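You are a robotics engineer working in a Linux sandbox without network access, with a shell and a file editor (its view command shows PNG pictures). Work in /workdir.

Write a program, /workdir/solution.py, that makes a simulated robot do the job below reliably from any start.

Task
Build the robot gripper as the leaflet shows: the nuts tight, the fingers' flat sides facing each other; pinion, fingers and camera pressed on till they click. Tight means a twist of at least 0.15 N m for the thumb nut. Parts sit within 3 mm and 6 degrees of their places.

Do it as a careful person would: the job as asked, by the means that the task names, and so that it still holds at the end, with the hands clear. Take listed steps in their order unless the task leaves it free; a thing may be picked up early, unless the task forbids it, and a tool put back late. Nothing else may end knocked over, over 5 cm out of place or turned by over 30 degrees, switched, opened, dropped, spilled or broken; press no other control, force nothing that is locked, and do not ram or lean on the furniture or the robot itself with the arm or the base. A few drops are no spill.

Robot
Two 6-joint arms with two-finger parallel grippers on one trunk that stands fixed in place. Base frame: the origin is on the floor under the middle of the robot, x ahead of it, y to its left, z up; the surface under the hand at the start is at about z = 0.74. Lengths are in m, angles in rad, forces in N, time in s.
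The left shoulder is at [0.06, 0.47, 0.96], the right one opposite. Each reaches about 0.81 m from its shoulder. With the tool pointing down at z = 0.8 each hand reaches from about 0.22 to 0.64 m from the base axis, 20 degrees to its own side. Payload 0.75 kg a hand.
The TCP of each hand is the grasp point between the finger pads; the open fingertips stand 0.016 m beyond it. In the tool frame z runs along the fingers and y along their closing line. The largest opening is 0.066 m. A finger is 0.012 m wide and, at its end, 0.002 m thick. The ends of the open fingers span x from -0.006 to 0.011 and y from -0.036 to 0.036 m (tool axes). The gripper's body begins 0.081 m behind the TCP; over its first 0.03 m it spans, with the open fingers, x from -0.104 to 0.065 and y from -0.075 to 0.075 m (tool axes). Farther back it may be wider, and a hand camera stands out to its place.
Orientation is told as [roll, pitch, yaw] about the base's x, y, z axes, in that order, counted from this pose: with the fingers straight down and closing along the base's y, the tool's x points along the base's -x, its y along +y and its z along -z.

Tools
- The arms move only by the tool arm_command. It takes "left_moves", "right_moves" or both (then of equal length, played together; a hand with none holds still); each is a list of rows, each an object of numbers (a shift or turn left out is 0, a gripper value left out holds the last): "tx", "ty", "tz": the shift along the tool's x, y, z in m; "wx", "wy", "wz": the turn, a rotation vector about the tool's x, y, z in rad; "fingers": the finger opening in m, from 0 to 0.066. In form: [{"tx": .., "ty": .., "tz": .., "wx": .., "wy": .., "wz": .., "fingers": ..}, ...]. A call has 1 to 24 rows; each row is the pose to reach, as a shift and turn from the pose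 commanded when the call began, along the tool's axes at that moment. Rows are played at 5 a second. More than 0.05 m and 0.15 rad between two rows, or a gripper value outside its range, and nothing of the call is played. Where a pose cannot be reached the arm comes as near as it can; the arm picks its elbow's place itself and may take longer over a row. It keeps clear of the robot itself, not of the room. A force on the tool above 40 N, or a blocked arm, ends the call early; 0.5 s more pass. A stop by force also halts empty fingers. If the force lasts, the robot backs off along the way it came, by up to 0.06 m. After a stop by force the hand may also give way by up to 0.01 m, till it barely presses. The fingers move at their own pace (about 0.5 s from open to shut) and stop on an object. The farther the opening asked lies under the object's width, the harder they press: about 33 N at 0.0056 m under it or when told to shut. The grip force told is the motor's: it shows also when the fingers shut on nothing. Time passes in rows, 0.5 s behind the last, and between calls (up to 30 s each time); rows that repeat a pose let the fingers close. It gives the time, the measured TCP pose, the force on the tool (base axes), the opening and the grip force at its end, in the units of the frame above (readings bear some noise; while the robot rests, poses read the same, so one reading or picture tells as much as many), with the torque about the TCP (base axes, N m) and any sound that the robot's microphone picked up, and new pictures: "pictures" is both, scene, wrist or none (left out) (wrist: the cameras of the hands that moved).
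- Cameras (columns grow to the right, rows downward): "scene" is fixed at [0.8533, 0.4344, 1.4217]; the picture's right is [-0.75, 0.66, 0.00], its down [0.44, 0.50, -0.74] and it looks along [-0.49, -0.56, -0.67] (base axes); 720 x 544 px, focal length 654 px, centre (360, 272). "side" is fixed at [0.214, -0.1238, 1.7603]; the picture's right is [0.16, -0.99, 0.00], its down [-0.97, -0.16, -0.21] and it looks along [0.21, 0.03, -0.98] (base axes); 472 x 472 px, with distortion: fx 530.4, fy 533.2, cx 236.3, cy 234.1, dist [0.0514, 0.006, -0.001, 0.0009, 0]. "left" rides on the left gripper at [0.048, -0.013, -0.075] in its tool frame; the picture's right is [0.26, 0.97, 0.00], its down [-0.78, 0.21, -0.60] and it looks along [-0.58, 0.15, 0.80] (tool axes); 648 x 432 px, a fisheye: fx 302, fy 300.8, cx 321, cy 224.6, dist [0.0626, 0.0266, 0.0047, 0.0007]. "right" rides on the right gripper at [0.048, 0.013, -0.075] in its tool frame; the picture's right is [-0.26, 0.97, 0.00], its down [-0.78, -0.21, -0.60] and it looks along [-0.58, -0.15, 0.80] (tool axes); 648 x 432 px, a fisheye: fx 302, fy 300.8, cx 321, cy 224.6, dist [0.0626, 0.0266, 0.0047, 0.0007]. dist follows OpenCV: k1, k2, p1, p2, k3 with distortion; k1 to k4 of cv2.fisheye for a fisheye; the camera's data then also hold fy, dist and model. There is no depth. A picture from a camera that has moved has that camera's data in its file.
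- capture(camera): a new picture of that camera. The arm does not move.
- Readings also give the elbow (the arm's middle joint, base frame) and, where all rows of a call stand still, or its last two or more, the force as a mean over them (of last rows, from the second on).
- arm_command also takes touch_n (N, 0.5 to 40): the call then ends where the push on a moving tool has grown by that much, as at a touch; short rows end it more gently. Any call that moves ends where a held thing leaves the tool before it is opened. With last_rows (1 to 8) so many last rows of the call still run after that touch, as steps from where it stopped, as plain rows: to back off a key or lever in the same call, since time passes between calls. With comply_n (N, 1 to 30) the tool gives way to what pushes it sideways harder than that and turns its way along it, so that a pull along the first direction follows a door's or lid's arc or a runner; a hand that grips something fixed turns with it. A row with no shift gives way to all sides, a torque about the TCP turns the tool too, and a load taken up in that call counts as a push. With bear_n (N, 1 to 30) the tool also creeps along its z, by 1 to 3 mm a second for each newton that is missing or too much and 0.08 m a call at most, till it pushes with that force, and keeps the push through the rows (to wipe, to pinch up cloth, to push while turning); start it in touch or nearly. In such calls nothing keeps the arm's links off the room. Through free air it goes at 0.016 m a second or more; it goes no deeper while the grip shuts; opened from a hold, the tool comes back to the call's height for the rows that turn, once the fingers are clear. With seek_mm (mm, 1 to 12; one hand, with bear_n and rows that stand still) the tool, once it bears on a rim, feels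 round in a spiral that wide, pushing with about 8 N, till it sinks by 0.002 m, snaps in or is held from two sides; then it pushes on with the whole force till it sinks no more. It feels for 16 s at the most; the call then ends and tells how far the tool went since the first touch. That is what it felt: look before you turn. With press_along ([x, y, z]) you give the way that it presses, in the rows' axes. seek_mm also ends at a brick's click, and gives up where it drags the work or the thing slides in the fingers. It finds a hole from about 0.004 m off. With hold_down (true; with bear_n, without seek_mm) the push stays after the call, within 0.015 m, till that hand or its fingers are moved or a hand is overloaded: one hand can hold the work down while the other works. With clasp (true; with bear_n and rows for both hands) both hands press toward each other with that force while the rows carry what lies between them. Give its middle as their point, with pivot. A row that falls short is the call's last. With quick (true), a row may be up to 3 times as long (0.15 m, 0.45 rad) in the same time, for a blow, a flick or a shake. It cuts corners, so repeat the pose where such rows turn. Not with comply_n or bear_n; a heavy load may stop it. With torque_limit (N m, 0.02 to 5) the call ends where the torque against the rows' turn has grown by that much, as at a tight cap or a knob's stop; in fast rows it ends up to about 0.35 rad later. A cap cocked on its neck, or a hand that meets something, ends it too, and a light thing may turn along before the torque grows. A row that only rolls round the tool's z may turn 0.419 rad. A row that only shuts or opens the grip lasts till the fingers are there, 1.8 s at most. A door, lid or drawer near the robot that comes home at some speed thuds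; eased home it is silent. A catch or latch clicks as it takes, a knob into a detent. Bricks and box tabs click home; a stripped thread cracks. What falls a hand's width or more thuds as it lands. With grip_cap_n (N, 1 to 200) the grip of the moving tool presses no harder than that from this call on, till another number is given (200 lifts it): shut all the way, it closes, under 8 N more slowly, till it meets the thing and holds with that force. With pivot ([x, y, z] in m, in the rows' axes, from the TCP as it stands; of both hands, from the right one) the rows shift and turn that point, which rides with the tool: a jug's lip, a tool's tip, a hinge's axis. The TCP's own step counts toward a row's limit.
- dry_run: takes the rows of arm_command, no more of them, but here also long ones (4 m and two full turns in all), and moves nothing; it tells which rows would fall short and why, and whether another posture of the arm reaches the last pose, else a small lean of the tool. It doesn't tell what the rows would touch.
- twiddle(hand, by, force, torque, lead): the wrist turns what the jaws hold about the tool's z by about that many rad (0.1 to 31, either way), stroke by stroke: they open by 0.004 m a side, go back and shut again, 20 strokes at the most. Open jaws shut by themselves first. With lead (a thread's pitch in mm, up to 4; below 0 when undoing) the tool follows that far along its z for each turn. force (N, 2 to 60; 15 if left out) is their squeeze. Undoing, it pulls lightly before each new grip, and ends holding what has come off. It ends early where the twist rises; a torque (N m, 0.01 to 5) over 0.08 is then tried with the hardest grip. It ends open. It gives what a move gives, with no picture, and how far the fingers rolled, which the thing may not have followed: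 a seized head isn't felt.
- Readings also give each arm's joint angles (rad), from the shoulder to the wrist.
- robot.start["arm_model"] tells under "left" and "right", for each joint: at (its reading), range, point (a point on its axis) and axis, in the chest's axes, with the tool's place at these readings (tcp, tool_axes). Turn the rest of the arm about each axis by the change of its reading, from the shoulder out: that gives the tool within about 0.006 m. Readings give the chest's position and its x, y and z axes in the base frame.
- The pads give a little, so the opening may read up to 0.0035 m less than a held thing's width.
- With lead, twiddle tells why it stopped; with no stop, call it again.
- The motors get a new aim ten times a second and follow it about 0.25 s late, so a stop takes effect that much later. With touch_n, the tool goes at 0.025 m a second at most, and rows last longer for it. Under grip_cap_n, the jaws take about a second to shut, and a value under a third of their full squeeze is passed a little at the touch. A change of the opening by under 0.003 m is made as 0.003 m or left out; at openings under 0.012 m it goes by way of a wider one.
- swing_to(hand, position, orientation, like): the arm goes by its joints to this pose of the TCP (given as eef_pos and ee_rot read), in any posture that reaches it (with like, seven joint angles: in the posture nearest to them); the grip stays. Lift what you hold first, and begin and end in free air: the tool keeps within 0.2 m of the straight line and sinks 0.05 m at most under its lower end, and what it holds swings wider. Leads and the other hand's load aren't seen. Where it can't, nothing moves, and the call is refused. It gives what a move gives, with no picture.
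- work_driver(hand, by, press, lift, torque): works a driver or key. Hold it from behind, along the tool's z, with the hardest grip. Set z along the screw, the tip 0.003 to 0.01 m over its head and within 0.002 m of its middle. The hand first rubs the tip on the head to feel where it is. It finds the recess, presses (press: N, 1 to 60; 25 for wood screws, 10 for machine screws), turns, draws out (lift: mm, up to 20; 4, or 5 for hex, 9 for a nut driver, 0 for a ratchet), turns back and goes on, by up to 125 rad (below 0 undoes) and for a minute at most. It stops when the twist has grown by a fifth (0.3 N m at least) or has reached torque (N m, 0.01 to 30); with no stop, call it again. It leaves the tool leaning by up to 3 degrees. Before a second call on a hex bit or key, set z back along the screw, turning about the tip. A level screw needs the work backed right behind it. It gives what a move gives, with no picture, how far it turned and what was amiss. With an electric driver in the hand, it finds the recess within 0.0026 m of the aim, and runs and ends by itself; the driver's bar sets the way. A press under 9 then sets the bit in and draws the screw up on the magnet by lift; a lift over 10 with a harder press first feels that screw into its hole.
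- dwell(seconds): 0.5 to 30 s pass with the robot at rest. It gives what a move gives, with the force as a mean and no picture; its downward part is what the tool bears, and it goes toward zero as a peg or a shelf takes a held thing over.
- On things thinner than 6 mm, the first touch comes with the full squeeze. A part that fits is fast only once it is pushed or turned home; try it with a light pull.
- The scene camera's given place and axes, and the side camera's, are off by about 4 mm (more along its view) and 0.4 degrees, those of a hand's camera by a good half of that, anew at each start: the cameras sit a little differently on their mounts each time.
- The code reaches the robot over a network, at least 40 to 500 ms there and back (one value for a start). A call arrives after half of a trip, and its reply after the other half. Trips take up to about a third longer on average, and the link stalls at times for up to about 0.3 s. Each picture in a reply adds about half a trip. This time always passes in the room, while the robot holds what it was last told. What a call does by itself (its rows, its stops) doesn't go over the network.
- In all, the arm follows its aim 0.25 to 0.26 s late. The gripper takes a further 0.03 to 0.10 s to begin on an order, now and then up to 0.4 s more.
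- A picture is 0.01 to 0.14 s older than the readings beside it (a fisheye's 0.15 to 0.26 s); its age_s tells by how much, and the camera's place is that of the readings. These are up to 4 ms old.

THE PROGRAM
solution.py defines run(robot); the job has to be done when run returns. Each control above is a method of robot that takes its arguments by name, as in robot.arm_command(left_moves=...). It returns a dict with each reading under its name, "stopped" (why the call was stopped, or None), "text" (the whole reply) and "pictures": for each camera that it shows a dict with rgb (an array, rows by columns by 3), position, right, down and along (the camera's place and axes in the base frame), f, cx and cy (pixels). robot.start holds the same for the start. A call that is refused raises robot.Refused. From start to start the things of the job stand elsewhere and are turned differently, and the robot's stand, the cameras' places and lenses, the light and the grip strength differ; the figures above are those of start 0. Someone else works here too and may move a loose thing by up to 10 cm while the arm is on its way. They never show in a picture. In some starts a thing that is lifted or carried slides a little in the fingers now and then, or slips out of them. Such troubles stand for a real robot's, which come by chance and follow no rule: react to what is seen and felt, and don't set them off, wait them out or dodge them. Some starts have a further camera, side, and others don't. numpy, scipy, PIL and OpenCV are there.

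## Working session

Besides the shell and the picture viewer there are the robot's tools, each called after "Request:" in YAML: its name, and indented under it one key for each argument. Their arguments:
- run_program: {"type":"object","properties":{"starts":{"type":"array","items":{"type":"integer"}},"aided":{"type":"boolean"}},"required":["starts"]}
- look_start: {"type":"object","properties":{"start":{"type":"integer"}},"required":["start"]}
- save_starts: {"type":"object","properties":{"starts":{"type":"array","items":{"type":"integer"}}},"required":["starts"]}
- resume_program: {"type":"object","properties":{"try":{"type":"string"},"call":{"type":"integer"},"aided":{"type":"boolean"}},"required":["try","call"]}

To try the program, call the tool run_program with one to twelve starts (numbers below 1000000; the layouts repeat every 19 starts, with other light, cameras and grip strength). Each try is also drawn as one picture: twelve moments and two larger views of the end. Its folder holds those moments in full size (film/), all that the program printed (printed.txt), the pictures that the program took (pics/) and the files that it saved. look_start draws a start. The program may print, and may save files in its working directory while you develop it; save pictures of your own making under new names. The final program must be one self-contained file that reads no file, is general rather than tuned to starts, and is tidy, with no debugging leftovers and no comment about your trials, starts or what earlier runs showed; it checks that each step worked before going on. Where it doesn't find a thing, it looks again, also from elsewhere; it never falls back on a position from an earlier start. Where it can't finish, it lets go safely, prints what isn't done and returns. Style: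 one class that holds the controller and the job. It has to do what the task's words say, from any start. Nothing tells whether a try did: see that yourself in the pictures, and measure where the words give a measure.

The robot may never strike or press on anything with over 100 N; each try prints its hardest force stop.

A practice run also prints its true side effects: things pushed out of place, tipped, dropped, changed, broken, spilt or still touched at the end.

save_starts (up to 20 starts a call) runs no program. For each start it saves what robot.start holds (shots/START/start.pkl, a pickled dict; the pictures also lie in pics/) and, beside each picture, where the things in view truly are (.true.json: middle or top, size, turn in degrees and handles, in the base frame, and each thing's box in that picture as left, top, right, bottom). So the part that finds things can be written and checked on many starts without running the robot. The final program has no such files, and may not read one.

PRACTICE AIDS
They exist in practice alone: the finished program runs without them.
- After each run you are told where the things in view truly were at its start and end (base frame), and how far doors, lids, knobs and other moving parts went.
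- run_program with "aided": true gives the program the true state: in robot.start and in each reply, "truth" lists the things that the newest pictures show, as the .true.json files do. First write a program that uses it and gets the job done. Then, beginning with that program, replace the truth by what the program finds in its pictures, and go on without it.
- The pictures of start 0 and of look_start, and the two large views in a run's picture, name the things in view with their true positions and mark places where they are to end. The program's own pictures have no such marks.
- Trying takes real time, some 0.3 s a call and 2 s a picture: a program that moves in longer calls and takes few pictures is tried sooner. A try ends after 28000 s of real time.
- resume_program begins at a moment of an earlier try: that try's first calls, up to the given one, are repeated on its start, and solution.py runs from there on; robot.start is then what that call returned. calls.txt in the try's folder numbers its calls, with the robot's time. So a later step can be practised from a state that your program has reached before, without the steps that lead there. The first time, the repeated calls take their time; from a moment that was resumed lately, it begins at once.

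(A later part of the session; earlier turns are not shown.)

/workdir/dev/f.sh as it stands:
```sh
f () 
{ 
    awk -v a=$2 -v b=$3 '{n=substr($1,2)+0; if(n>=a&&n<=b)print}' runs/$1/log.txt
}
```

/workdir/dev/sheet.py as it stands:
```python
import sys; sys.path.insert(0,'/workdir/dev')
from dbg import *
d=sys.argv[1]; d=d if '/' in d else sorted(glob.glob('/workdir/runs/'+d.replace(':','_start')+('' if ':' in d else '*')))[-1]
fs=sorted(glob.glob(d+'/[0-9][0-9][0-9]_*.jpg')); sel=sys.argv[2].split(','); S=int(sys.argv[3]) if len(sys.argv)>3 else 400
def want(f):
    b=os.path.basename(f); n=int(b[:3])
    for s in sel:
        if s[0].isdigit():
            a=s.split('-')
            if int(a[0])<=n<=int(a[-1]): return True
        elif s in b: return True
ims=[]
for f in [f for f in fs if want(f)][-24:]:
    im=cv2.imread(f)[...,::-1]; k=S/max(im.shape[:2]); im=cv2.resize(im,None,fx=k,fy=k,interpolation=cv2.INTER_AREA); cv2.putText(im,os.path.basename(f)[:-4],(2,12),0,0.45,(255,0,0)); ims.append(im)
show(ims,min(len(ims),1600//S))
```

```bash
cd /workdir && . dev/f.sh; f 043_start80 570 660 | cut -c1-230
```

```text
[570 1726]   hold sup 0.71 n 264 in 0.87 [-0.1  0.  -0.   0.1  0.1 -0.3] #196
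[570 1726]   assembly sup 0.75 n 724 [ 1.1 -0.5 -0.4  0.1 -0.1 -0.2] #197
[570 1726]   slider -1 y 0 fill 153/213 sup 0.31 n 26 [-0.2 -0.1  0. ] [-0.   0.  -0.2] #198
[570 1726] TRY finger 2 [ 1.3 -1.5] aim [0. 0.] z -1.8 [-0.3 -0.4 -0. ] enc 860.2 Fz 8.1 bias [-0.6 -1.1  0.1] 
[571 1730]   hold sup 0.71 n 260 in 0.86 [ 0.1 -0.1 -0.  -0.1 -0.1 -0.3] #199
[571 1730]   assembly sup 0.75 n 729 [ 1.  -0.3 -0.2  0.  -0.  -0.1] #200
[571 1730]   slider -1 y 1 fill 177/250 sup 0.63 n 72 [-0.2 -0.1  0.1] [-0.   0.1 -0.2] #201
[571 1730] TRY finger 3 [-0.7  0. ] aim [0. 0.] z -5.0 [ 0.3  0.1 -0.3] enc 857.3 Fz 2.5 bias [-0.3 -1.   0.1] 
[573 1734] SINK left -0.6 F [ 3.3 -2.6 10.1] [-2 20  8  0 -1  1] 
[574 1736] PRESS 14 dz 0.1 F [-4.   3.4  9.6] 
[575 1738] PRESS 21 dz -1.0 F [ 6.1 -3.6 19.6] ['heard: snap']
[579 1744]   assembly sup 0.74 n 1329 [ 1.2 -0.8 -0.5 -0.  -0.1 -0.2] #202
[579 1744]   slider -1 y 0 fill 1006/1343 sup 0.69 n 398 [-0.   0.2 -0. ] [-0.  -0.   0.5] #203
[579 1744]   slider 1 y 1 fill 526/636 sup 0.74 n 212 [ 0. -0. -0.] [-0.  -0.1 -0.3] #204
[579 1744] PLACED finger sup 0.75 n 314 fill 0.82 [ 0.  -0.1  0.2] [-0.  -0.   1.4] #205
[579 1744] DONE 11 finger cpu 81 mem 238
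[579 1744] ck done11 579
[580 1748] inspect finger 1.00 rival 0.70 tilt 0 [ -28. -211.   32.] #206
[580 1748] MOVE finger left down [45, 36] elbow [np.float64(0.55), np.float64(2.07)] w 16 [ 0. -3. 35.]
[582 1757] hover 0.99 [-0.7  0.   0.1 -0.3 -0.4  1.7] #207
[583 1760] down [ 0.9  1.6 -0.7  0.1  0.  -0.1]
[584 1761] shut left [ 0.5  1.2 -0.   0.1  0.1 -0.3] open 14.7 of 16.0 32.9
[586 1765] anchor left True [ 0  0 -1  4  1 -4]
[586 1765] TROUBLE the left arm was stopped: stopped in row 5 (left hand): the force on the tool passed its limit at 40 N (the readings are from after the stop); the commanded pose is now the measured one
[589 1772] inspect finger 1.02 rival 0.92 tilt 0 [ -28. -210.   32.] #208
[589 1772] MOVE finger left down [45, 36] elbow [np.float64(0.57), np.float64(2.07)] w 16 [ 0. -3. 35.]
[590 1778] hover 0.97 [-0.5 -0.2  0.3 -0.7 -0.6  1.6] #209
[591 1781] down [ 0.6 -0.7 -0.2  0.3  0.1 -0. ]
[592 1782] shut left [ 0.6  0.5  0.4  0.   0.1 -0. ] open 15.0 of 16.0 32.8
[594 1786] anchor left True [ 1  0  3  4  1 -8]
[594 1786] TROUBLE the left arm was stopped: stopped in row 6 (left hand): the force on the tool passed its limit at 40 N (the readings are from after the stop); the commanded pose is now the measured one
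[597 1794] inspect finger 1.01 rival 0.92 tilt 0 [ -30. -211.   32.] #210
[597 1794] MOVE finger left down [45, 36] elbow [np.float64(0.59), np.float64(2.07)] w 16 [ 0. -3. 35.]
[598 1800] hover 0.98 [-0.2 -0.1 -0.1 -1.1 -0.6  1.6] #211
[599 1802] down [ 0.7 -1.2  1.2  0.3  0.1 -0. ]
[600 1804] shut left [ 1.   0.8  0.7  0.1  0.1 -0.1] open 15.0 of 16.0 33.0
[602 1807] anchor left True [ 0  0 -1  2  4  0]
[602 1807] TROUBLE the left arm was stopped: stopped in row 5 (left hand): the force on the tool passed its limit at 40 N (the readings are from after the stop); the commanded pose is now the measured one
[615 1862] anchor right True [1 0 0 0 0 1]
[619 1877] survey 10
[620 1880] inspect finger 0.97 rival 0.55 tilt 0 [ -31. -210.   32.] #212
[620 1880] MOVE finger left down [45, 36] elbow [np.float64(0.6), np.float64(2.07)] w 16 [ 0. -3. 35.]
[622 1887] anchor left True [0 0 0 0 0 2]
[623 1892] hover 0.99 [ 0.8  0.3 -0.1 -0.8 -0.5  2.3] #213
[624 1895] down [ 0.4 -0.6 -0.6  0.2  0.2  0.1]
[625 1896] shut left [ 0.4 -0.6 -0.   0.2  0.1  0.1] open 15.0 of 16.0 33.3
[627 1900] anchor left True [-1 -1  2  1 -2 -3]
[627 1900] TROUBLE the left arm was stopped: stopped in row 5 (left hand): the force on the tool passed its limit at 40 N (the readings are from after the stop); the commanded pose is now the measured one
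[630 1907] inspect finger 1.02 rival 0.92 tilt 0 [ -29. -210.   32.] #214
[630 1907] MOVE finger left down [45, 36] elbow [np.float64(0.61), np.float64(2.07)] w 16 [ 0. -3. 35.]
[631 1914] hover 1.00 [ 0.1  0.5 -0.6 -0.6 -0.5  1.5] #215
[632 1916] down [ 0.8  0.6  1.3  0.1 -0.1  0.1]
[633 1918] shut left [ 0.5  0.5  1.5  0.1  0.1 -0.3] open 15.0 of 16.0 32.5
[635 1921] anchor left True [ 0  0  0  0  0 -1]
[635 1921] TROUBLE the left arm was stopped: stopped in row 5 (left hand): the force on the tool passed its limit at 40 N (the readings are from after the stop); the commanded pose is now the measured one
[638 1928] inspect finger 1.02 rival 0.90 tilt 0 [ -29. -209.   32.] #216
[638 1928] MOVE finger left down [45, 36] elbow [np.float64(0.61), np.float64(2.07)] w 16 [ 0. -3. 35.]
[639 1934] hover 0.99 [-0.9 -1.   0.   0.1 -0.3  1.3] #217
[640 1937] down [ 1.  -0.2 -0.1 -0.  -0.  -0. ]
[641 1938] shut left [ 0.4  0.8  0.8 -0.   0.1 -0.3] open 15.0 of 16.0 32.7
[643 1942] anchor left True [-1  1 -2  6  3 -7]
[643 1942] TROUBLE the left arm was stopped: stopped in row 5 (left hand): the force on the tool passed its limit at 40 N (the readings are from after the stop); the commanded pose is now the measured one
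[654 1974] anchor right True [1 0 0 2 0 1]
[658 1987] survey 10
[659 1991] inspect finger 0.97 rival 0.56 tilt 0 [ -31. -210.   32.] #218
[659 1991] MOVE finger left down [45, 36] elbow [np.float64(0.61), np.float64(2.07)] w 16 [ 0. -3. 35.]
```

```bash
cd /workdir && cat src/e_core.py
```

```text
from d_kit import *


class Trouble(Exception):
    """A step did not work out and has to be taken again."""


class Core:

    def __init__(self, robot):
        self.robot = robot
        self.kit = make_kit()
        self.base_shape, self.base_red = base_shape()
        self.fixtures = fixture_shapes()
        self.base = None
        self.parts = []
        self.sounds, self.trouble = '', None
        self.decoys = []
        self.rng = np.random.default_rng(0)
        self.steps = steps_of_leaflet()
        start, self.arms = robot.start, []
        for name, side in (('right', -1), ('left', 1)):
            read = read_pose(start, name)
            self.arms.append(Rec(
                name=name, side=side, aim=read, anchored=False, zero=np.zeros(6), load=None, parked=False, gain=np.ones(3, np.float32),
                shoulder=np.add(start['chest position'], start['arm_model'][name]['point'][1]),
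                mount=inverse(read) @ place_of(start['pictures'][name]), lens=lens_of(start['pictures'][name]),
                picture_size=np.shape(start['pictures'][name]['rgb'])[:2]))
        self.take_readings(start)

    # ------------------------------------------------------------ moving

    def take_readings(self, reply):
        self.reply = reply
        for arm in self.arms:
            arm.read = read_pose(reply, arm.name)
            arm.q = backward(arm.shoulder, arm.read) + arm.zero
            arm.tool = forward(arm.shoulder, arm.q)
            arm.opening = reply[arm.name + '_opening']
            arm.force = np.array(reply[arm.name + '_ft_force'])

    def anchor(self, arm):
        """Tell the arm to rest where it is; after that its commanded pose is known exactly, and the other arm's is not."""
        for other in self.arms:
            other.anchored = False
        aim = forward(arm.shoulder, arm.q - arm.zero + leads(arm, arm.q)[0])
        angles = Rotation.from_matrix(aim[:3, :3] @ DOWN.T).as_euler('xyz')
        try:
            self.take_readings(self.robot.swing_to(hand=arm.name, position=aim[:3, 3].tolist(), orientation=angles.tolist(),
                                                   like=self.reply[arm.name + '_joint angles']))
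            arm.anchored = not self.reply['stopped']
        except self.robot.Refused:
            pass
        arm.aim = aim if arm.anchored else arm.read
        self.note('anchor', arm)

    def lag(self, arm):
        """How far each joint's command lies ahead of the joint."""
        return backward(arm.shoulder, arm.aim) + arm.zero - arm.q

    def send(self, arm, aims, fingers=None, **options):
        """Command these joint angles, one a row, drawn in where the arm would get too straight; gives the reason for a stop."""
        aims = np.array(aims) - arm.zero
        too_straight = np.maximum(0, np.maximum(0.26 - aims[:, 2], 2 * (aims[:, 1] + 0.16)))
        aims += too_straight[:, None] * (0, -0.5, 1, 0, -0.5, 0)
        poses = [arm.aim]
        for M in forward(arm.shoulder, aims):
            last, step = poses[-1], twist_of(inverse(poses[-1]) @ M)
            n = int(max(np.linalg.norm(step[:3]) / 0.048, np.linalg.norm(step[3:]) / 0.145)) + 1
            poses += [last @ twist(step * i / n) for i in range(1, n)] + [M]
        del poses[0]
        while poses:
            back = inverse(arm.aim)
            chunk = list(itertools.takewhile(lambda M: angle_of(back @ M) < 3, poses[:24]))
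            del poses[:len(chunk)]
            rows = [dict(zip(('tx', 'ty', 'tz', 'wx', 'wy', 'wz'), map(float, twist_of(back @ M)))) for M in chunk]
            if fingers is not None:
                rows[0]['fingers'] = float(np.clip(fingers, 0, WIDEST))
            wanted = {key: value for key, value in options.items() if not poses or key != 'pictures'}
            self.take_readings(self.robot.arm_command(**{arm.name + '_moves': rows}, **wanted))
            self.sounds += self.reply['text']
            arm.aim = chunk[-1]
            stopped = self.reply['stopped'] or ('a row fell short' if 'short by' in self.reply['text'] else None)
            if stopped:
                self.anchor(arm)
            if arm.load and arm.opening < 0.3 * arm.load.width:
                self.lose_load(arm)
            if stopped:
                return stopped
        return None

    def lose_load(self, arm):
        name, arm.load = arm.load.kind.name, None
        raise Trouble(f'the {name} slipped out of the fingers')

    def drive(self, arm, aims, **options):
        """Command joint angles on a move that should run to its end."""
        stopped = self.send(arm, aims, **options)
        if stopped:
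            raise Trouble(f'the {arm.name} arm was stopped: {stopped}')

    def aims_along(self, arm, path, rest=0):
        """The commands that take the joints through a path, leading each by what friction and sag hold it back."""
        q, (sag, friction), aims = arm.q, leads(arm, arm.q), []
        drag = np.clip(self.lag(arm) - sag, -friction, friction)
        for goal in path:
            sag, friction = leads(arm, goal)
            drag = drag + (friction * np.sign(goal - q) - drag) * np.minimum(1, np.abs(goal - q) / 0.002)
            aims.append(goal + sag + drag)
            q = goal
        return aims + aims[-1:] * rest

    def follow(self, arm, path, rest=0, **options):
        self.drive(arm, self.aims_along(arm, path, rest), **options)

    def relax(self, arm, **options):
        """Take all push off the hand."""
        self.drive(arm, [arm.q + leads(arm, arm.q)[0]] * 2, **options)

    def straight(self, arm, start, goal, pace):
        """Joint angles along a straight line of the tool, at most pace metres apart."""
        way, spin = goal[:3, 3] - start[:3, 3], turn_vector(goal[:3, :3] @ start[:3, :3].T)
        n = max(2, int(max(np.linalg.norm(way), np.linalg.norm(spin) * 0.2) / pace) + 1)
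        poses = [pose(turn(spin * s) @ start[:3, :3], start[:3, 3] + way * s) for s in np.arange(1, n + 1) / n]
        return list(backward(arm.shoulder, np.array(poses)))

    def glide(self, arm, goal, pace=0.008, **options):
        self.follow(arm, self.straight(arm, arm.tool, goal, pace), **options)

    def work_fingers(self, arm, opening, **options):
        """Open or shut the fingers while the arm stays as it is commanded."""
        self.drive(arm, [arm.q + self.lag(arm)], fingers=opening, **options)

    def raised(self, arm, tool, height):
        """A tool pose lifted by a height, and drawn in as far as the arm's reach asks."""
        wrist = tool[:3, 3] - HAND * tool[:3, 2] - arm.shoulder
        reach = np.clip(np.linalg.norm(wrist), 0.597, 0.5992)
        out = min(np.hypot(*wrist[:2]), np.sqrt(reach ** 2 - (wrist[2] + height) ** 2))
        return shift(np.r_[unit(wrist[:2]) * out - wrist[:2], height]) @ tool

    def sweep(self, arm, a, b):
        """Joint angles on a gently starting and ending move between two postures."""
        share = np.linspace(0, 1, 41)
        poses = forward(arm.shoulder, a + (b - a) * share[:, None])
        steps = [max(np.linalg.norm(B[:3, 3] - A[:3, 3]) / 0.04, angle_of(A[:3, :3].T @ B[:3, :3]) / 0.135)
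                 for A, B in zip(poses, poses[1:])]
        length = np.r_[0, np.cumsum(steps) + 1e-9 * np.arange(1, 41)]
        n = int(length[-1]) + 3
        paces = np.minimum(1, 0.4 * np.minimum(np.arange(1, n + 1), np.arange(n, 0, -1)))
        return [a + (b - a) * s for s in np.interp(np.cumsum(paces) / paces.sum() * length[-1], length, share)]

    def travel(self, arm, goal, fingers=None, rest=0, **options):
        """Bring the tool to a pose by the lowest way that clears everything."""
        if not arm.parked:
            self.make_room(arm)
        if not arm.anchored:
            self.anchor(arm)
        things, opening = self.obstacles(), arm.opening if fingers is None else fingers
        ends = [self.clearance(arm, M, opening, things) for M in (arm.tool, goal)]
        for height in (0, 0.015, 0.03, 0.05, 0.07, 0.1, 0.13, 0.17):
            level = min(arm.tool[2, 3], goal[2, 3]) + height
            above = [self.raised(arm, M, max(level - M[2, 3], min(height, 0.03) * (gap < 0.012)))
                     for M, gap in zip((arm.tool, goal), ends)]
            middle = self.sweep(arm, *backward(arm.shoulder, np.array(above)))
            checked = np.vstack([middle, (np.array(middle[1:]) + middle[:-1]) / 2])
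            if all(self.clearance(arm, M, opening, things) > 0.011 for M in forward(arm.shoulder, checked)):
                break
        rise, sink = [self.straight(arm, A, B, 0.02) if abs(A[2, 3] - B[2, 3]) > MM else []
                      for A, B in ((arm.tool, above[0]), (above[1], goal))]
        self.follow(arm, rise + middle + sink, rest, fingers=fingers, **options)

    def make_room(self, arm):
        """Park the other arm at its own side."""
        for other in self.arms:
            if other is not arm and not other.parked:
                self.park(other)

    def park(self, arm):
        arm.parked = True
        self.travel(arm, pose(DOWN, arm.shoulder + (0.26, -0.04 * arm.side, 0.02)))

    def use(self, arm):
        self.make_room(arm)
        arm.parked = False
        return arm

    # ------------------------------------------------------------ what is in the way

    def obstacles(self, without=None):
        things = [(part.kind.shape, part.pose) for part in self.parts if part is not without]
        fixed = (self.base_shape, self.fixtures.rails, self.fixtures.socket, self.fixtures.pegs)
        return things + [(shape, self.base) for shape in fixed if self.base is not None]

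    def floor_under(self, points):
        """The height of the mat, or beside it of the table, under points."""
        if self.base is None:
            return np.full(np.shape(points)[:-1], MAT_TOP)
        local = (np.asarray(points)[..., :2] - self.base[:2, 3]) @ self.base[:2, :2]
        on_mat = ((local > MAT_LOW) & (local < MAT_HIGH)).all(-1)
        return self.base[2, 3] - MAT_THICKNESS * ~on_mat

    def room_above_table(self, shape, M):
        """How far a shape stays from the table and the mat, from the robot's own bench and from the leaflet."""
        points = move(M, shape.corners)
        bench = (points - self.arms[0].shoulder - BENCH_EDGE)[:, ::2].max(1).min()
        if self.base is None:
            return min(bench, points[:, 2].min() - MAT_TOP)
        M = inverse(self.base) @ M
        points = move(M, shape.corners)
        if points[:, 2].min() < 0.02 and ((points[:, :2] < MAT_LOW) | (points[:, :2] > MAT_HIGH)).any():
            points = np.vstack([points, move(M, shape.points)])
        beside = np.maximum(MAT_LOW - points[:, :2], points[:, :2] - MAT_HIGH).max(1)
        ground = np.clip(beside, points[:, 2], points[:, 2] + MAT_THICKNESS)
        return min(bench, ground.min(), before_leaflet(points).min())

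    def clearance(self, arm, tool, opening, things, loaded=True, dip=0):
        """The least distance of the hand, and of what it holds, from the table and from these things."""
        bodies = [(JAW, tool @ N) for N in jaw_poses(opening)] + [(PALM, tool)]
        if loaded and arm.load:
            bodies.append((arm.load.kind.shape, tool @ arm.load.hold))
        least = min(0.02, *(self.room_above_table(shape, M) + dip for shape, M in bodies))
        spheres = np.array([[*move(B, b.middle), b.radius] for b, B in things]).reshape(-1, 4)
        for a, A in bodies:
            middles = (spheres[:, :3] - A[:3, 3]) @ A[:3, :3]
            apart = np.linalg.norm(middles - np.clip(middles, a.low, a.high), axis=1) - spheres[:, 3]
            for k in np.flatnonzero(apart < least):
                least = min(least, distance_between(a, A, *things[k], max(least, MM)))
        return least

    # ------------------------------------------------------------ looking

    def hand_view(self, arm, picture=None):
        """The hand camera's picture, with its true place, its colours balanced and the fingers masked."""
        view = make_view(picture or self.reply['pictures'][arm.name])
        view.arm, view.read, view.opening = arm, arm.read, arm.opening
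        self.settle_view(view)
        self.balance(view, arm.gain)
        arm.gain = view.gain
        return view

    def settle_view(self, view):
        arm = view.arm
        view.tool = forward(arm.shoulder, backward(arm.shoulder, view.read) + arm.zero)
        view.camera = view.tool @ arm.mount
        view.covers = [(JAW, inverse(arm.mount) @ N, 0.7 * MM) for N in jaw_poses(view.opening)]

    def balance(self, view, fallback):
        """Scale the colours so that the mat has its usual one."""
        view.gain = fallback
        if self.base is not None:
            grid = np.stack([*np.meshgrid(*np.linspace(MAT_LOW, MAT_HIGH, 50).T), np.zeros((50, 50))], -1)
            rgb, free = self.pixels_at(view, move(self.base, grid))
            rgb = rgb[free & (rgb.min(-1) > 50) & (rgb[..., 2] > 1.03 * rgb[..., 0]) & (rgb[..., 2] < 2 * rgb[..., 0])]
            if len(rgb) > 30:
                view.gain = MAT_COLOUR / np.median(rgb, axis=0)

    def pixels_at(self, view, grid):
        """The picture's colours at a grid of points, and which of them are in sight."""
        points = move(inverse(view.camera), grid)
        px, free = in_picture(view, points)
        for shape, N, margin in view.covers:
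            back = inverse(N)
            free[free] = ~blocked(shape, back[:3, 3], move(back, points[free]), -2 * margin)
        return sample(view.image, px), free

    def look_from(self, arm, tool, **options):
        """A picture from a tool pose; a nearly straight arm is given longer to come to rest."""
        self.travel(self.use(arm), tool, rest=1 if backward(arm.shoulder, tool)[2] > 0.55 else 5, pictures='wrist', **options)
        return self.hand_view(arm)

    def look_again(self, arm):
        self.work_fingers(arm, None, pictures='wrist')
        return self.hand_view(arm)

    def viewpoints(self, arm, target, distance, ray, leans=(0, 0.2, 0.4, 0.6), sways=(0,)):
        """Reachable tool poses whose camera sees a target along a ray of the tool's axes, with their costs."""
        out = unit((target - arm.shoulder) * (1, 1, 0))
        poses, costs = [], []
        for lean, sway, yaw in itertools.product(leans, sways, np.arange(24) * np.pi / 12):
            R = turn(np.cross(out, UP) * lean + out * sway) @ rot_z(yaw) @ DOWN
            poses.append(pose(R, target - R @ (unit(ray) * distance + arm.mount[:3, 3])))
            costs.append(lean ** 2 + sway ** 2 + 4 * max(0, (R @ unit(ray))[2] + 0.75))
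        q = backward(arm.shoulder, np.array(poses))
        costs = costs + strain(arm, q) + 0.1 * np.abs(q - arm.q)[:, 5]
        return [(costs[i], poses[i]) for i in np.argsort(costs) if np.isfinite(costs[i])]

    def is_roomy(self, arm, tool, gap=0.015):
        return self.clearance(arm, tool, WIDEST, self.obstacles()) > gap

    # ------------------------------------------------------------ the base and the arms' true geometry

    def red_spots(self, view):
        """Places on the table, largest first, where a picture shows enough red to be the base."""
        xs, ys = np.arange(0.2, 0.66, 0.002), np.arange(-0.45, 0.45, 0.002)
        grid = np.stack([*np.meshgrid(xs, ys), np.full((len(ys), len(xs)), MAT_TOP + 0.008)], -1)
        rgb, free = self.pixels_at(view, grid)
        mask = cv2.morphologyEx(((likeness(rgb, 'red') > 0.5) & free).astype(np.uint8), cv2.MORPH_OPEN, np.ones((3, 3)))
        count, _, stats, middles = cv2.connectedComponentsWithStats(mask)
        spots = [(stats[i, 4], np.array([xs[0] + 0.002 * middles[i, 0], ys[0] + 0.002 * middles[i, 1], MAT_TOP]))
                 for i in range(1, count) if stats[i, 4] > 700]
        return [spot for _, spot in sorted(spots, key=lambda item: -item[0])]

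    def base_candidates(self):
        """Where the base may be: by the fixed cameras first, then by the hands' from several places."""
        for arm in self.arms:
            self.park(arm)
        for camera in ('scene', 'side'):
            if camera in self.robot.start['pictures']:
                yield from self.red_spots(make_view(self.robot.capture(camera=camera)['pictures'][camera]))[:2]
        for arm, y in itertools.product(self.arms, (0.1, 0.25)):
            yield from self.red_spots(self.look_from(arm, pose(DOWN, (0.42, y * arm.side, 0.95))))[:2]

    def sight_base(self, view, guess, slack):
        """The base's pose as one picture shows it, searched within some slack of a guess."""
        starts = [guess]
        if slack:
            half = 1.15 * self.base_red.radius
            patch = make_patch(view, view.camera, move(guess, self.base_red.middle), half + slack, int(80 * (1 + slack / half)))
            turns = [guess @ pose(rot_z(a)) for a in np.linspace(-7, 7, 13) * slack]
            starts = [shift(way) @ M for _, M, way in match_outlines(patch, 'red', self.base_red, turns, 80)[:2]]
        sights, spread, fits = [(view, view.camera)], np.repeat([0.003 + slack / 3, 0.01 + slack * 2], 3), []
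        for M in starts:
            if slack:
                M = fit([(self.base_red, np.eye(4))], M, sights, spread, (10, 8, 6, 6, 4, 3), 'red').pose
            fits.append(fit([(self.base_shape, np.eye(4))], M, sights, spread, (3, 2, 2, 1.5, 1, 1)))
        return max(fits, key=lambda found: found.support)

    def calibrate(self):
        """Find the base, and from views of it the zeros of both arms' joints and the places of their cameras."""
        sightings = []
        for spot in self.base_candidates():
            self.base = shift(spot)
            arms = sorted(self.arms, key=lambda arm: np.linalg.norm(arm.shoulder - spot))
            if all(self.calibrate_arm(arm, sightings) for arm in arms):
                return
            self.base, sightings = None, []
        raise Trouble('the base was not found')

    def calibrate_arm(self, arm, sightings):
        views, taken = [], []
        for attempt in range(11):
            first = not any(s.arm is arm for s in sightings)
            target = move(self.base, (-0.008, 0, 0.015))
            choices = self.viewpoints(arm, target, 0.26 if first else 0.21, (-0.2, 0, 1), sways=(0, -0.35, 0.35))
            for i, (cost, M) in enumerate(choices):
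                novelty = min([np.abs(backward(arm.shoulder, M) - q)[3:] @ (1, 1, 0.6) for q in taken], default=0)
                choices[i] = (cost - 2 * min(novelty, 1.0), M)
            tool = next(M for _, M in sorted(choices, key=lambda item: item[0])
                        if self.is_roomy(arm, M, 0.019) and M[2, 3] > MAT_TOP + 0.11)
            views.append(self.look_from(arm, tool, fingers=WIDEST))
            taken.append(arm.q)
            if attempt in (0, 2, 5):
                arm.by_fingers = fit_mount(views, inverse(arm.read) @ place_of(self.reply['pictures'][arm.name]))
                arm.mount = arm.by_fingers.pose
                self.settle_view(views[-1])
            found = self.sight_base(views[-1], self.base, 0.06 if first else 0.015)
            self.note('base', views[-1], found)
            if found.support > 0.35 and found.count > 400:
                sightings.append(Rec(arm=arm, q=arm.q - arm.zero, base=inverse(views[-1].camera) @ found.pose))
                self.solve_geometry(sightings)
            elif attempt >= 2 and first:
                return False
            if sum(s.arm is arm for s in sightings) >= 7:
                break
        return True

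    def solve_geometry(self, sightings):
        arms = [arm for arm in self.arms if any(s.arm is arm for s in sightings)]
        origin = self.base[:2, 3].copy()

        def unpack(x):
            base = pose(rot_z(x[3]), np.r_[origin + x[:2], MAT_TOP + x[2]])
            return base, [(arm, x[4 + 12 * k:10 + 12 * k], x[10 + 12 * k:16 + 12 * k]) for k, arm in enumerate(arms)]

        def misfit(x):
            base, unknowns = unpack(x)
            errors = [x[:4] / (0.02, 0.02, 0.001, 0.05)]
            for arm, zero, mount in unknowns:
                own = [s for s in sightings if s.arm is arm]
                D = inverse(base) @ forward(arm.shoulder, np.array([s.q for s in own]) + zero) @ (
                    arm.by_fingers.pose @ twist(mount)) @ np.array([s.base for s in own])
                errors += [D[:, :3, 3].ravel() / 0.0004, Rotation.from_matrix(D[:, :3, :3]).as_rotvec().ravel() / 0.002,
                           zero / (0.02, 0.01, 0.01, 0.05, 0.05, 0.05), np.linalg.cholesky(arm.by_fingers.known).T @ mount]
            return np.concatenate(errors)

        x = np.concatenate([np.zeros(4)] + [np.r_[arm.zero, np.zeros(6)] for arm in arms])
        x = least_squares(misfit, least_squares(misfit, x, x_scale=0.01).x, loss='soft_l1', f_scale=2, x_scale=0.01).x
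        self.base, unknowns = unpack(x)
        for arm, zero, mount in unknowns:
            arm.zero, arm.mount = zero, arm.by_fingers.pose @ twist(mount)
        self.take_readings(self.reply)
        self.note('geometry', x, misfit(x))

    def note(self, *what):
        pass
```

```bash
cd /workdir && . dev/f.sh; f 043_start80 659 690 | cut -c1-230; f 043_start80 540 566 | cut -c1-200; cat src/h_hand.py
```

```text
[659 1991] inspect finger 0.97 rival 0.56 tilt 0 [ -31. -210.   32.] #218
[659 1991] MOVE finger left down [45, 36] elbow [np.float64(0.61), np.float64(2.07)] w 16 [ 0. -3. 35.]
[661 1998] anchor left True [0 0 0 0 0 0]
[662 2003] hover 0.99 [ 0.9  0.3  0.1 -0.8 -0.5  2.2] #219
[663 2006] down [ 1.3 -0.5  0.1  0.4  0.1  0.2]
[664 2007] shut left [ 0.3  0.5  1.   0.2  0.  -0.1] open 15.0 of 16.0 33.5
[665 2009]   hold sup 0.75 n 257 in 0.83 [-0.5 -1.1  0.3 -0.7  0.7 -0.4] #220
[667 2017]   hold sup 0.77 n 256 in 0.81 [ 0.   0.1 -0.   0.4 -0.  -0.1] #221
[671 2026] inspect finger 1.00 rival 0.62 tilt 0 [-125.  146.   32.] #222
[671 2026] MOVE finger left final [0, 0] elbow [np.float64(1.83), np.float64(0.91)] w 16 [ 0. -3. 25.]
[672 2032] hover 1.00 [-0.5 -0.5  0.  -0.1 -0.1 -0.3] #223
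[673 2034] down [-0.1 -0.2 -0.4 -0.2 -0.2  0.2]
[674 2036] shut left [ 0.7 -0.7  0.5 -0.1 -0.1  0.2] open 14.7 of 16.0 32.9
[675 2038]   hold sup 0.70 n 264 in 0.84 [-0.   0.4 -0.7  0.4  0.1 -0.2] #224
[675 2038] ck held12 675
[676 2042]   hold sup 0.67 n 266 in 0.93 [ 0.  -0.1 -0.2 -0.  -0.  -0.1] #225
[676 2042]   assembly sup 0.70 n 866 [-0.2 -0.1  0.  -0.   0.  -0.2] #226
[676 2042]   slider 1 y -3 fill 372/478 sup 0.70 n 136 [ 0.8 -1.7 -0. ] [-0.  -0.1 -0.1] #227
[677 2045]   hold sup 0.64 n 265 in 0.93 [-0.   0.  -0.2  0.2  0.1 -0.2] #228
[677 2045]   assembly sup 0.71 n 838 [-0.3 -0.  -0.1 -0.   0.1 -0.2] #229
[677 2045]   slider 1 y -3 fill 333/432 sup 0.64 n 111 [ 0.8 -1.7 -0. ] [-0.  -0.1 -0.4] #230
[677 2045] TRY finger 1 [0.4 0.5] aim [0. 0.] z 8.3 [ 0.2 -0.1 -0.1] enc 870.4 Fz 3.2 bias [-0.3 -0.4  0.3] 
[678 2049]   hold sup 0.65 n 265 in 0.93 [ 0.  -0.1 -0.3  0.1  0.1 -0.1] #231
[678 2049]   assembly sup 0.69 n 851 [-0.1  0.2 -0.1 -0.   0.1 -0.2] #232
[678 2049]   slider 1 y -3 fill 291/380 sup 0.32 n 105 [ 0.5 -1.7  0.1] [ 0.  -0.  -0.3] #233
[678 2049] TRY finger 2 [ 0.9 -0.5] aim [0. 0.] z -2.0 [-0.1 -0.4 -0.2] enc 860.5 Fz 10.1 bias [-0.6 -0.2  0.3] 
[679 2053]   hold sup 0.67 n 264 in 0.94 [ 0.  -0.  -0.1 -0.  -0.  -0.1] #234
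[679 2053]   assembly sup 0.70 n 852 [-0.4  0.   0.1  0.   0.1 -0.1] #235
[679 2053]   slider 1 y -2 fill 289/389 sup 0.38 n 105 [ 0.6 -0.8  0. ] [ 0.  -0.1 -0.3] #236
[679 2053] TRY finger 3 [ 0.8 -0.7] aim [0. 0.] z -2.0 [-0.  -0.2 -0. ] enc 860.7 Fz 8.7 bias [-1.  -0.3  0.3] 
[680 2057]   hold sup 0.67 n 264 in 0.93 [-0.1  0.   0.1 -0.   0.1 -0.1] #237
[680 2057]   assembly sup 0.69 n 911 [-0.1  0.3 -0.1 -0.   0.1 -0.1] #238
[680 2057]   slider 1 y -1 fill 235/325 sup 0.48 n 57 [ 0.4 -0.2  0. ] [-0.   0.1 -0.2] #239
[680 2057] TRY finger 4 [ 0.1 -0.1] aim [-0.2  0. ] z -5.8 [ 0.3  0.4 -0.2] enc 856.5 Fz 2.3 bias [-1.  -0.5  0.3] 
[682 2060] SINK left -0.1 F [ 4.2 -2.8 12. ] [ 2 19 10 -5 -6  2] 
[683 2062] PRESS 14 dz 0.2 F [-4.2  3.6 10.8] 
[684 2064] PRESS 21 dz -1.1 F [ 0.7  0.2 17.8] ['heard: snap']
[688 2071]   assembly sup 0.72 n 1345 [-0.3 -0.2 -0.1 -0.   0.1 -0.1] #240
[688 2071]   slider -1 y -1 fill 869/1015 sup 0.73 n 305 [ 0.1 -0.8  0. ] [-0.1  0.   0.2] #241
[688 2071]   slider 1 y 0 fill 1220/1556 sup 0.72 n 352 [ 0.3  0.3 -0. ] [-0.1  0.2  0.3] #242
[688 2071] PLACED finger sup 0.74 n 267 fill 0.86 [0.3 0.2 0.5] [-0.3  0.2  0.5] #243
[688 2071] DONE 12 finger cpu 109 mem 244
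[688 2071] ck done12 688
[689 2076] inspect pad 1.00 rival 0.86 tilt 0 [-145. -100.   11.] #244
[689 2076] open end 0.76 1
[689 2076] MOVE pad left final [7, 8] elbow [np.float64(1.12), np.float64(0.73)] w 18 [ 0.  0. 11.]
[690 2082] hover 0.97 [ 0.1  0.2  1.3 -0.1  0.7  1.8] #245
[690 2082] open end 1.62 1
[543 1652] anchor left True [ 0  1  0  0 -2  6]
[543 1652]   turned stopped in row 3 (left hand): the torque grew by the amount  twist 0.03 [ 0  1  0  0 -2  6] [ 2.5 -4.7  1. ] [0.4, 0.23, 0.12]
[544 1654]   creep 13 twist 0.15 q5 -1.193 [  3 -11   2  -3  -1  18] [0.29, 0.21, 0.22] 19.5 
[545 1655]   creep 15 twist 0.21 q5 -1.146 [  4 -11   2  -4  -1  23] [0.34, 0.19, 0.24] 19.5 
[546 1657]   creep 17 twist 0.30 q5 -1.102 [  3 -16  12  -2 -11  32] [0.0, 0.04, 0.24] 19.5 
[546 1657] STROKE left tilt 11 3.4 of 22 turns 6.03 True 19.5
[549 1662]   assembly sup 0.72 n 1658 [ 0.7 -1.2  0.3 -0.1  0.1 -0.3] #179
[549 1662]   slider -1 y 1 fill 382/505 sup 0.58 n 128 [ 0.1 -0.8  0. ] [ 0.   0.  -0.1] #180
[549 1662]   slider 1 y 0 fill 184/340 sup 0.72 n 104 [0.4 0.  0.2] [ 0.  -0.  -0.3] #181
[549 1662] PLACED nut sup 0.79 n 150 fill 0.77 [-0.9 -0.3  1.2] [-0.1  0.5 -0.2] #182
[549 1662] DONE 10 nut cpu 75 mem 229
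[549 1662] ck done10 549
[550 1664] inspect finger 0.98 rival 0.65 tilt 0 [ -30. -155.   32.] #183
[550 1664] MOVE finger left down [30, 29] elbow [np.float64(0.69), np.float64(1.71)] w 16 [ 0. -3. 35.]
[551 1671] hover 0.94 [ 1.4 -1.1 -0.8 -0.3 -0.1  0.9] #184
[552 1674] down [-2.  -1.  -0.3 -0.1 -0.1  0.1]
[554 1678] down [ 0.2  0.4 -0.3  0.2  0.3 -0.1]
[555 1679] shut left [ 1.2 -0.1 -0.   0.3  0.  -0.1] open 15.0 of 16.0 32.7
[556 1681]   hold sup 0.61 n 178 in 0.68 [-0.4  0.  -0.6  0.9  0.3  0.3] #185
[558 1692]   hold sup 0.64 n 180 in 0.82 [-0.   0.1 -0.2  0.   0.   0.2] #186
[562 1701] inspect finger 0.99 rival 0.58 tilt 0 [-126.  141.   32.] #187
[562 1701] MOVE finger left final [7, 8] elbow [np.float64(1.85), np.float64(0.78)] w 16 [ 0. -3. 25.]
[564 1710] hover 1.00 [-0.1 -0.1 -0.4  0.   0.1 -0.6] #188
[565 1712] down [-0.6  0.1 -0.6 -0.1  0.1 -0.2]
[566 1713] shut left [ 0.3  0.4 -0.1 -0.   0.1  0.1] open 15.0 of 16.0 32.9
from g_plan import *


class Handler(Planner):

    # ------------------------------------------------------------ taking and putting down

    def come_down(self, arm, tool):
        """Move in along the fingers to a pose, and anew with a correction if the hand ends too far off."""
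        correction = np.zeros(3)
        for attempt in range(3):
            goal = tool @ shift(correction)
            if attempt:
                self.glide(arm, goal @ shift((0, 0, -0.025)), rest=1)
            near = goal @ shift((0, 0, -0.007))
            self.follow(arm, self.straight(arm, arm.tool, near, 0.012) + self.straight(arm, near, goal, 0.0025))
            error = move(inverse(tool) @ arm.tool, PADS) - PADS
            self.note('down', arm, tool)
            if not 2 * MM < np.linalg.norm(error) < 10 * MM or error[2] < -6 * MM:
                break
            correction = np.minimum(correction - 0.5 * error, (np.inf, np.inf, MM))
            correction += tool[2, :3] * max(0, -MM - tool[2, :3] @ correction)
        return np.linalg.norm(error) < 4 * MM

    def grasp(self, part, plan):
        """Check the part from just above, close on it, lift it and see how it sits in the fingers."""
        arm, kind, things = self.use(plan.arm), part.kind, self.obstacles(part)
        grip, halfway = (inverse(part.pose) @ slanted(part.pose @ plan.grip, plan.slant * share) for share in (1, 0.5))
        width = plan.width + SLANT_WIDTH * np.linalg.norm(plan.slant)
        gap = next((gap for gap in (0.012, 0.008, 0.0039) if self.fits(kind, part.pose, grip, width, things, gap)), 0.002)
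        view = self.look_from(arm, part.pose @ grip @ shift((0, 0, -0.035)), fingers=min(WIDEST, width + 2 * gap))
        seen = self.refit(view, kind, part.pose, (0.003, 0.003, 0.001, 0.03, 0.03, 0.001 if kind.round else 0.08), things)
        self.note('hover', view, seen, part)
        part.shunned.append((arm, plan.index))
        if seen.score < 0.45:
            raise Trouble(f'the {kind.name} is not where it was seen')
        part.pose = seen.pose
        if kind.name == 'pad' and self.find_open_end(part, [view]):
            part.shunned, part.failures = [], part.failures - 1
            raise Trouble('the pad lies the other way round')
        if not self.come_down(arm, part.pose @ grip):
            raise Trouble(f'the hand met something beside the {kind.name}')
        self.work_fingers(arm, 0)
        self.note('shut', arm, part.pose @ grip, plan)
        if not plan.width - 0.0055 < arm.opening < width + 0.001:
            raise Trouble(f'the fingers did not close on the {kind.name} as they should')
        lay = inverse(arm.tool) @ part.pose
        point, spin = move(lay @ plan.grip, PADS), turn_vector(turn_onto((lay @ plan.grip)[:3, 1], Y))
        holds = [nudged(lay, np.r_[0, -point[1], 0, spin * share], point) for share in (1, 0.5, 0)]
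        arm.load = Rec(kind=kind, part=part, hold=holds[0], grip=halfway, width=plan.width, support=0.65, job=None)
        self.parts = [other for other in self.parts if other is not part]
        self.glide(arm, self.raised(arm, arm.tool, 0.035), rest=1, pictures='wrist')
        self.check_hold(arm, self.hand_view(arm), holds[1:] if np.linalg.norm(spin) > 0.1 else [])

    def check_hold(self, arm, view, guesses=()):
        """Measure how the part sits in the fingers; it may have slid or turned between them, and a nut may be upside down.

        The picture tells a small part's distance poorly, so a change of that alone is not believed."""
        load, kind, shape = arm.load, arm.load.kind, arm.load.kind.shape
        others = [(other, inverse(view.tool) @ M) for other, M in self.obstacles()]
        bodies, sights, spread = [(shape, np.eye(4))], [(view, arm.mount)], (0.002, 0.0003, 0.001, 0.01, 0.03, 0.01)
        fits = [fit(bodies, guess, sights, spread, (4, 3, 2, 1.5, 1, 1), None, others) for guess in [load.hold, *guesses]]
        if max(item.support for item in fits) < 0.8 * load.support:
            for x, z, a in itertools.product((0, -0.003, 0.003), (0, -0.004, 0.004), (0, -0.12, 0.12, -0.3, 0.3)):
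                guess = nudged(load.hold, np.array([x, 0, z, 0, a, 0]), PADS)
                fits.append(fit(bodies, guess, sights, np.multiply(spread, 2), (7, 5, 3, 2, 1.5, 1, 1), None, others))
        found = max(fits, key=lambda item: item.support + 0.03 * (item is fits[0]) - 0.3 * angle_of(inverse(load.hold) @ item.pose)
                    + 0.4 * contrast(view, arm.mount, shape, item.pose, kind.colour).inside)
        if kind.name == 'nut':
            for z in np.arange(-6, 7, 2) * MM + shape.high[2]:
                other = fit(bodies, found.pose @ pose(rot_x(np.pi), UP * z), sights, spread, (4, 3, 2, 1.5, 1, 1), None, others)
                if other.support > max(0.6, found.support + 0.12):
                    found = other
                    break
        self.note('hold', view, arm, found)
        middle = move(found.pose, shape.middle)
        slid, sight = middle - move(load.hold, shape.middle), unit(middle - arm.mount[:3, 3])
        unsure = 1.2 * MM if kind.name == 'pad' else 0.5 * MM * bool(load.job and shape.radius < 0.02)
        only_depth = np.linalg.norm(np.cross(slid, sight)) < unsure
        load.hold, load.support = shift(-sight * (slid @ sight) * only_depth) @ found.pose, found.support
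        if found.support < 0.25 or angle_of(load.hold @ load.grip) > 0.6:
            raise Trouble(f'the {kind.name} sits badly in the fingers')

    def put_down(self, arm, place):
        """Set the held part on the mat and leave it."""
        load = arm.load
        self.travel(arm, shift((0, 0, 0.015)) @ place @ inverse(load.hold), rest=1, pictures='wrist')
        if load.support > 0.25:
            self.check_hold(arm, self.hand_view(arm))
        self.glide(arm, shift((0, 0, -MM)) @ place @ inverse(load.hold), 0.003)
        self.let_go(arm, 0.004)

    def stow(self, arm):
        """Put the held part on a free spot of the mat, as nearly as it is held as it can rest."""
        load, kind, things, options = arm.load, arm.load.kind, self.obstacles(), []
        R = (arm.tool @ load.hold)[:3, :3]
        up = R @ kind.ups[np.argmax(kind.ups @ R[2])]
        for spot, a, rise in itertools.product(self.free_spots(load.part), np.arange(24) * np.pi / 12, (0, 0.004, 0.012)):
            place = laid(kind.shape, rot_z(a) @ turn_onto(up, UP) @ R, spot[:2], self.base[2, 3] + rise)
            tool = place @ inverse(load.hold)
            options.append((min(strain(arm, backward(arm.shoulder, tool)), 99) + 300 * rise, place, tool))
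        options.sort(key=lambda option: option[0])
        load.support = 0
        self.put_down(arm, next((place for _, place, tool in options if self.clearance(
            arm, tool, min(WIDEST, arm.opening + 0.01), things, False) > 0), options[0][1]))

    def let_go(self, arm, gap):
        load, opening = arm.load, max(arm.opening, arm.load.width)
        load.part.pose, arm.load = arm.tool @ load.hold, None
        self.parts.append(load.part)
        self.work_fingers(arm, min(WIDEST, opening + 2 * gap))
        self.glide(arm, arm.tool @ shift((0, 0, -0.03)))

    def pick_part(self, step):
        """A loose part for a step, just seen from near by."""
        kind = self.kit[step.name]
        for surveys in range(4):
            loose = [part for part in self.parts if part.kind is kind and not part.step]
            if loose and (surveys or not self.lacking(kind) and any(part.failures < 3 for part in loose)):
                part = min(loose, key=lambda part: part.failures + np.linalg.norm((part.pose - self.base @ step.place)[:3, 3]))
                if self.inspect(part):
                    return part
                self.decoys.append((kind, move(part.pose, kind.shape.middle)))
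            self.survey()
        raise Trouble(f'no {kind.name} was found')

    def carry(self, part, plan):
        """Take a part up and, unless the plan is to fit it, put it down on its new spot."""
        self.note('move', part, plan)
        self.grasp(part, plan)
        if plan.slant.any():
            self.stow(plan.arm)
            part.shunned = []
        elif not plan.final:
            self.put_down(plan.arm, plan.place)
            part.pose, part.shunned = plan.rest, []

    def fetch(self, step):
        """Bring a part into a hand that can fit it; gives that arm and the part's goal in the base's axes."""
        part = self.pick_part(step)
        part.failures += 1
        for _ in range(6):
            plan = self.plan(part, step)
            if plan is None and not self.clear_round(part):
                part.failures += 2
                raise Trouble(f'no grip takes the {step.name} to its place')
            if plan:
                self.carry(part, plan)
                if plan.final:
                    return plan.arm, inverse(self.base) @ shift(-UP * part.kind.drop) @ plan.place
            if not self.inspect(part):
                break
        raise Trouble(f'the {step.name} could not be brought to hand')

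    def last_step_for(self, part):
        return [step for step in self.steps if step.name == part.kind.name][-1]

    def put_aside(self, part):
        """Move a loose part to a free spot of the mat; tells whether a hand could get at it."""
        part.failures += 1
        if not self.inspect(part):
            self.survey()
            raise Trouble(f'the {part.kind.name} is not where it was seen')
        plan = self.plan(part, self.last_step_for(part), False)
        if plan:
            self.carry(part, plan)
            part.handy, part.failures = True, 0
        return bool(plan)

    def clear_round(self, part):
        """Move the nearest loose neighbour of a part away; tells whether there was one."""
        gaps = [(distance_between(part.kind.shape, part.pose, other.kind.shape, other.pose, 0.05), k)
                for k, other in enumerate(self.parts) if other is not part and not other.step]
        return any(self.put_aside(other) for other in [self.parts[k] for gap, k in sorted(gaps) if gap < 0.05])

    def bring_forward(self):
        """Move loose parts from behind the base to the front while the hands can still get at them."""
        for part in [part for part in self.parts if not part.step and not part.handy and part.failures < 6]:
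            part.handy = not self.gets_hemmed_in(part, self.last_step_for(part)) or self.put_aside(part)
```

```bash
cd /workdir && python dev/sheet.py 043:80 206-219 400; sed -n 580,604p runs/043_start80/calls.txt | cut -c1-400
```

```text
580 1748.0 s arm_command
581 1756.0 s arm_command
582 1757.3 s arm_command
583 1759.8 s arm_command
584 1761.2 s arm_command
585 1763.1 s arm_command
586 1764.6 s swing_to
587 1766.0 s arm_command
588 1768.0 s arm_command
589 1771.7 s arm_command
590 1778.5 s arm_command
591 1781.0 s arm_command
592 1782.4 s arm_command
593 1785.1 s arm_command
594 1786.5 s swing_to
595 1787.9 s arm_command
596 1789.8 s arm_command
597 1793.5 s arm_command
598 1799.9 s arm_command
599 1802.5 s arm_command
600 1803.9 s arm_command
601 1805.9 s arm_command
602 1807.3 s swing_to
603 1809.2 s arm_command
604 1811.1 s arm_command
```

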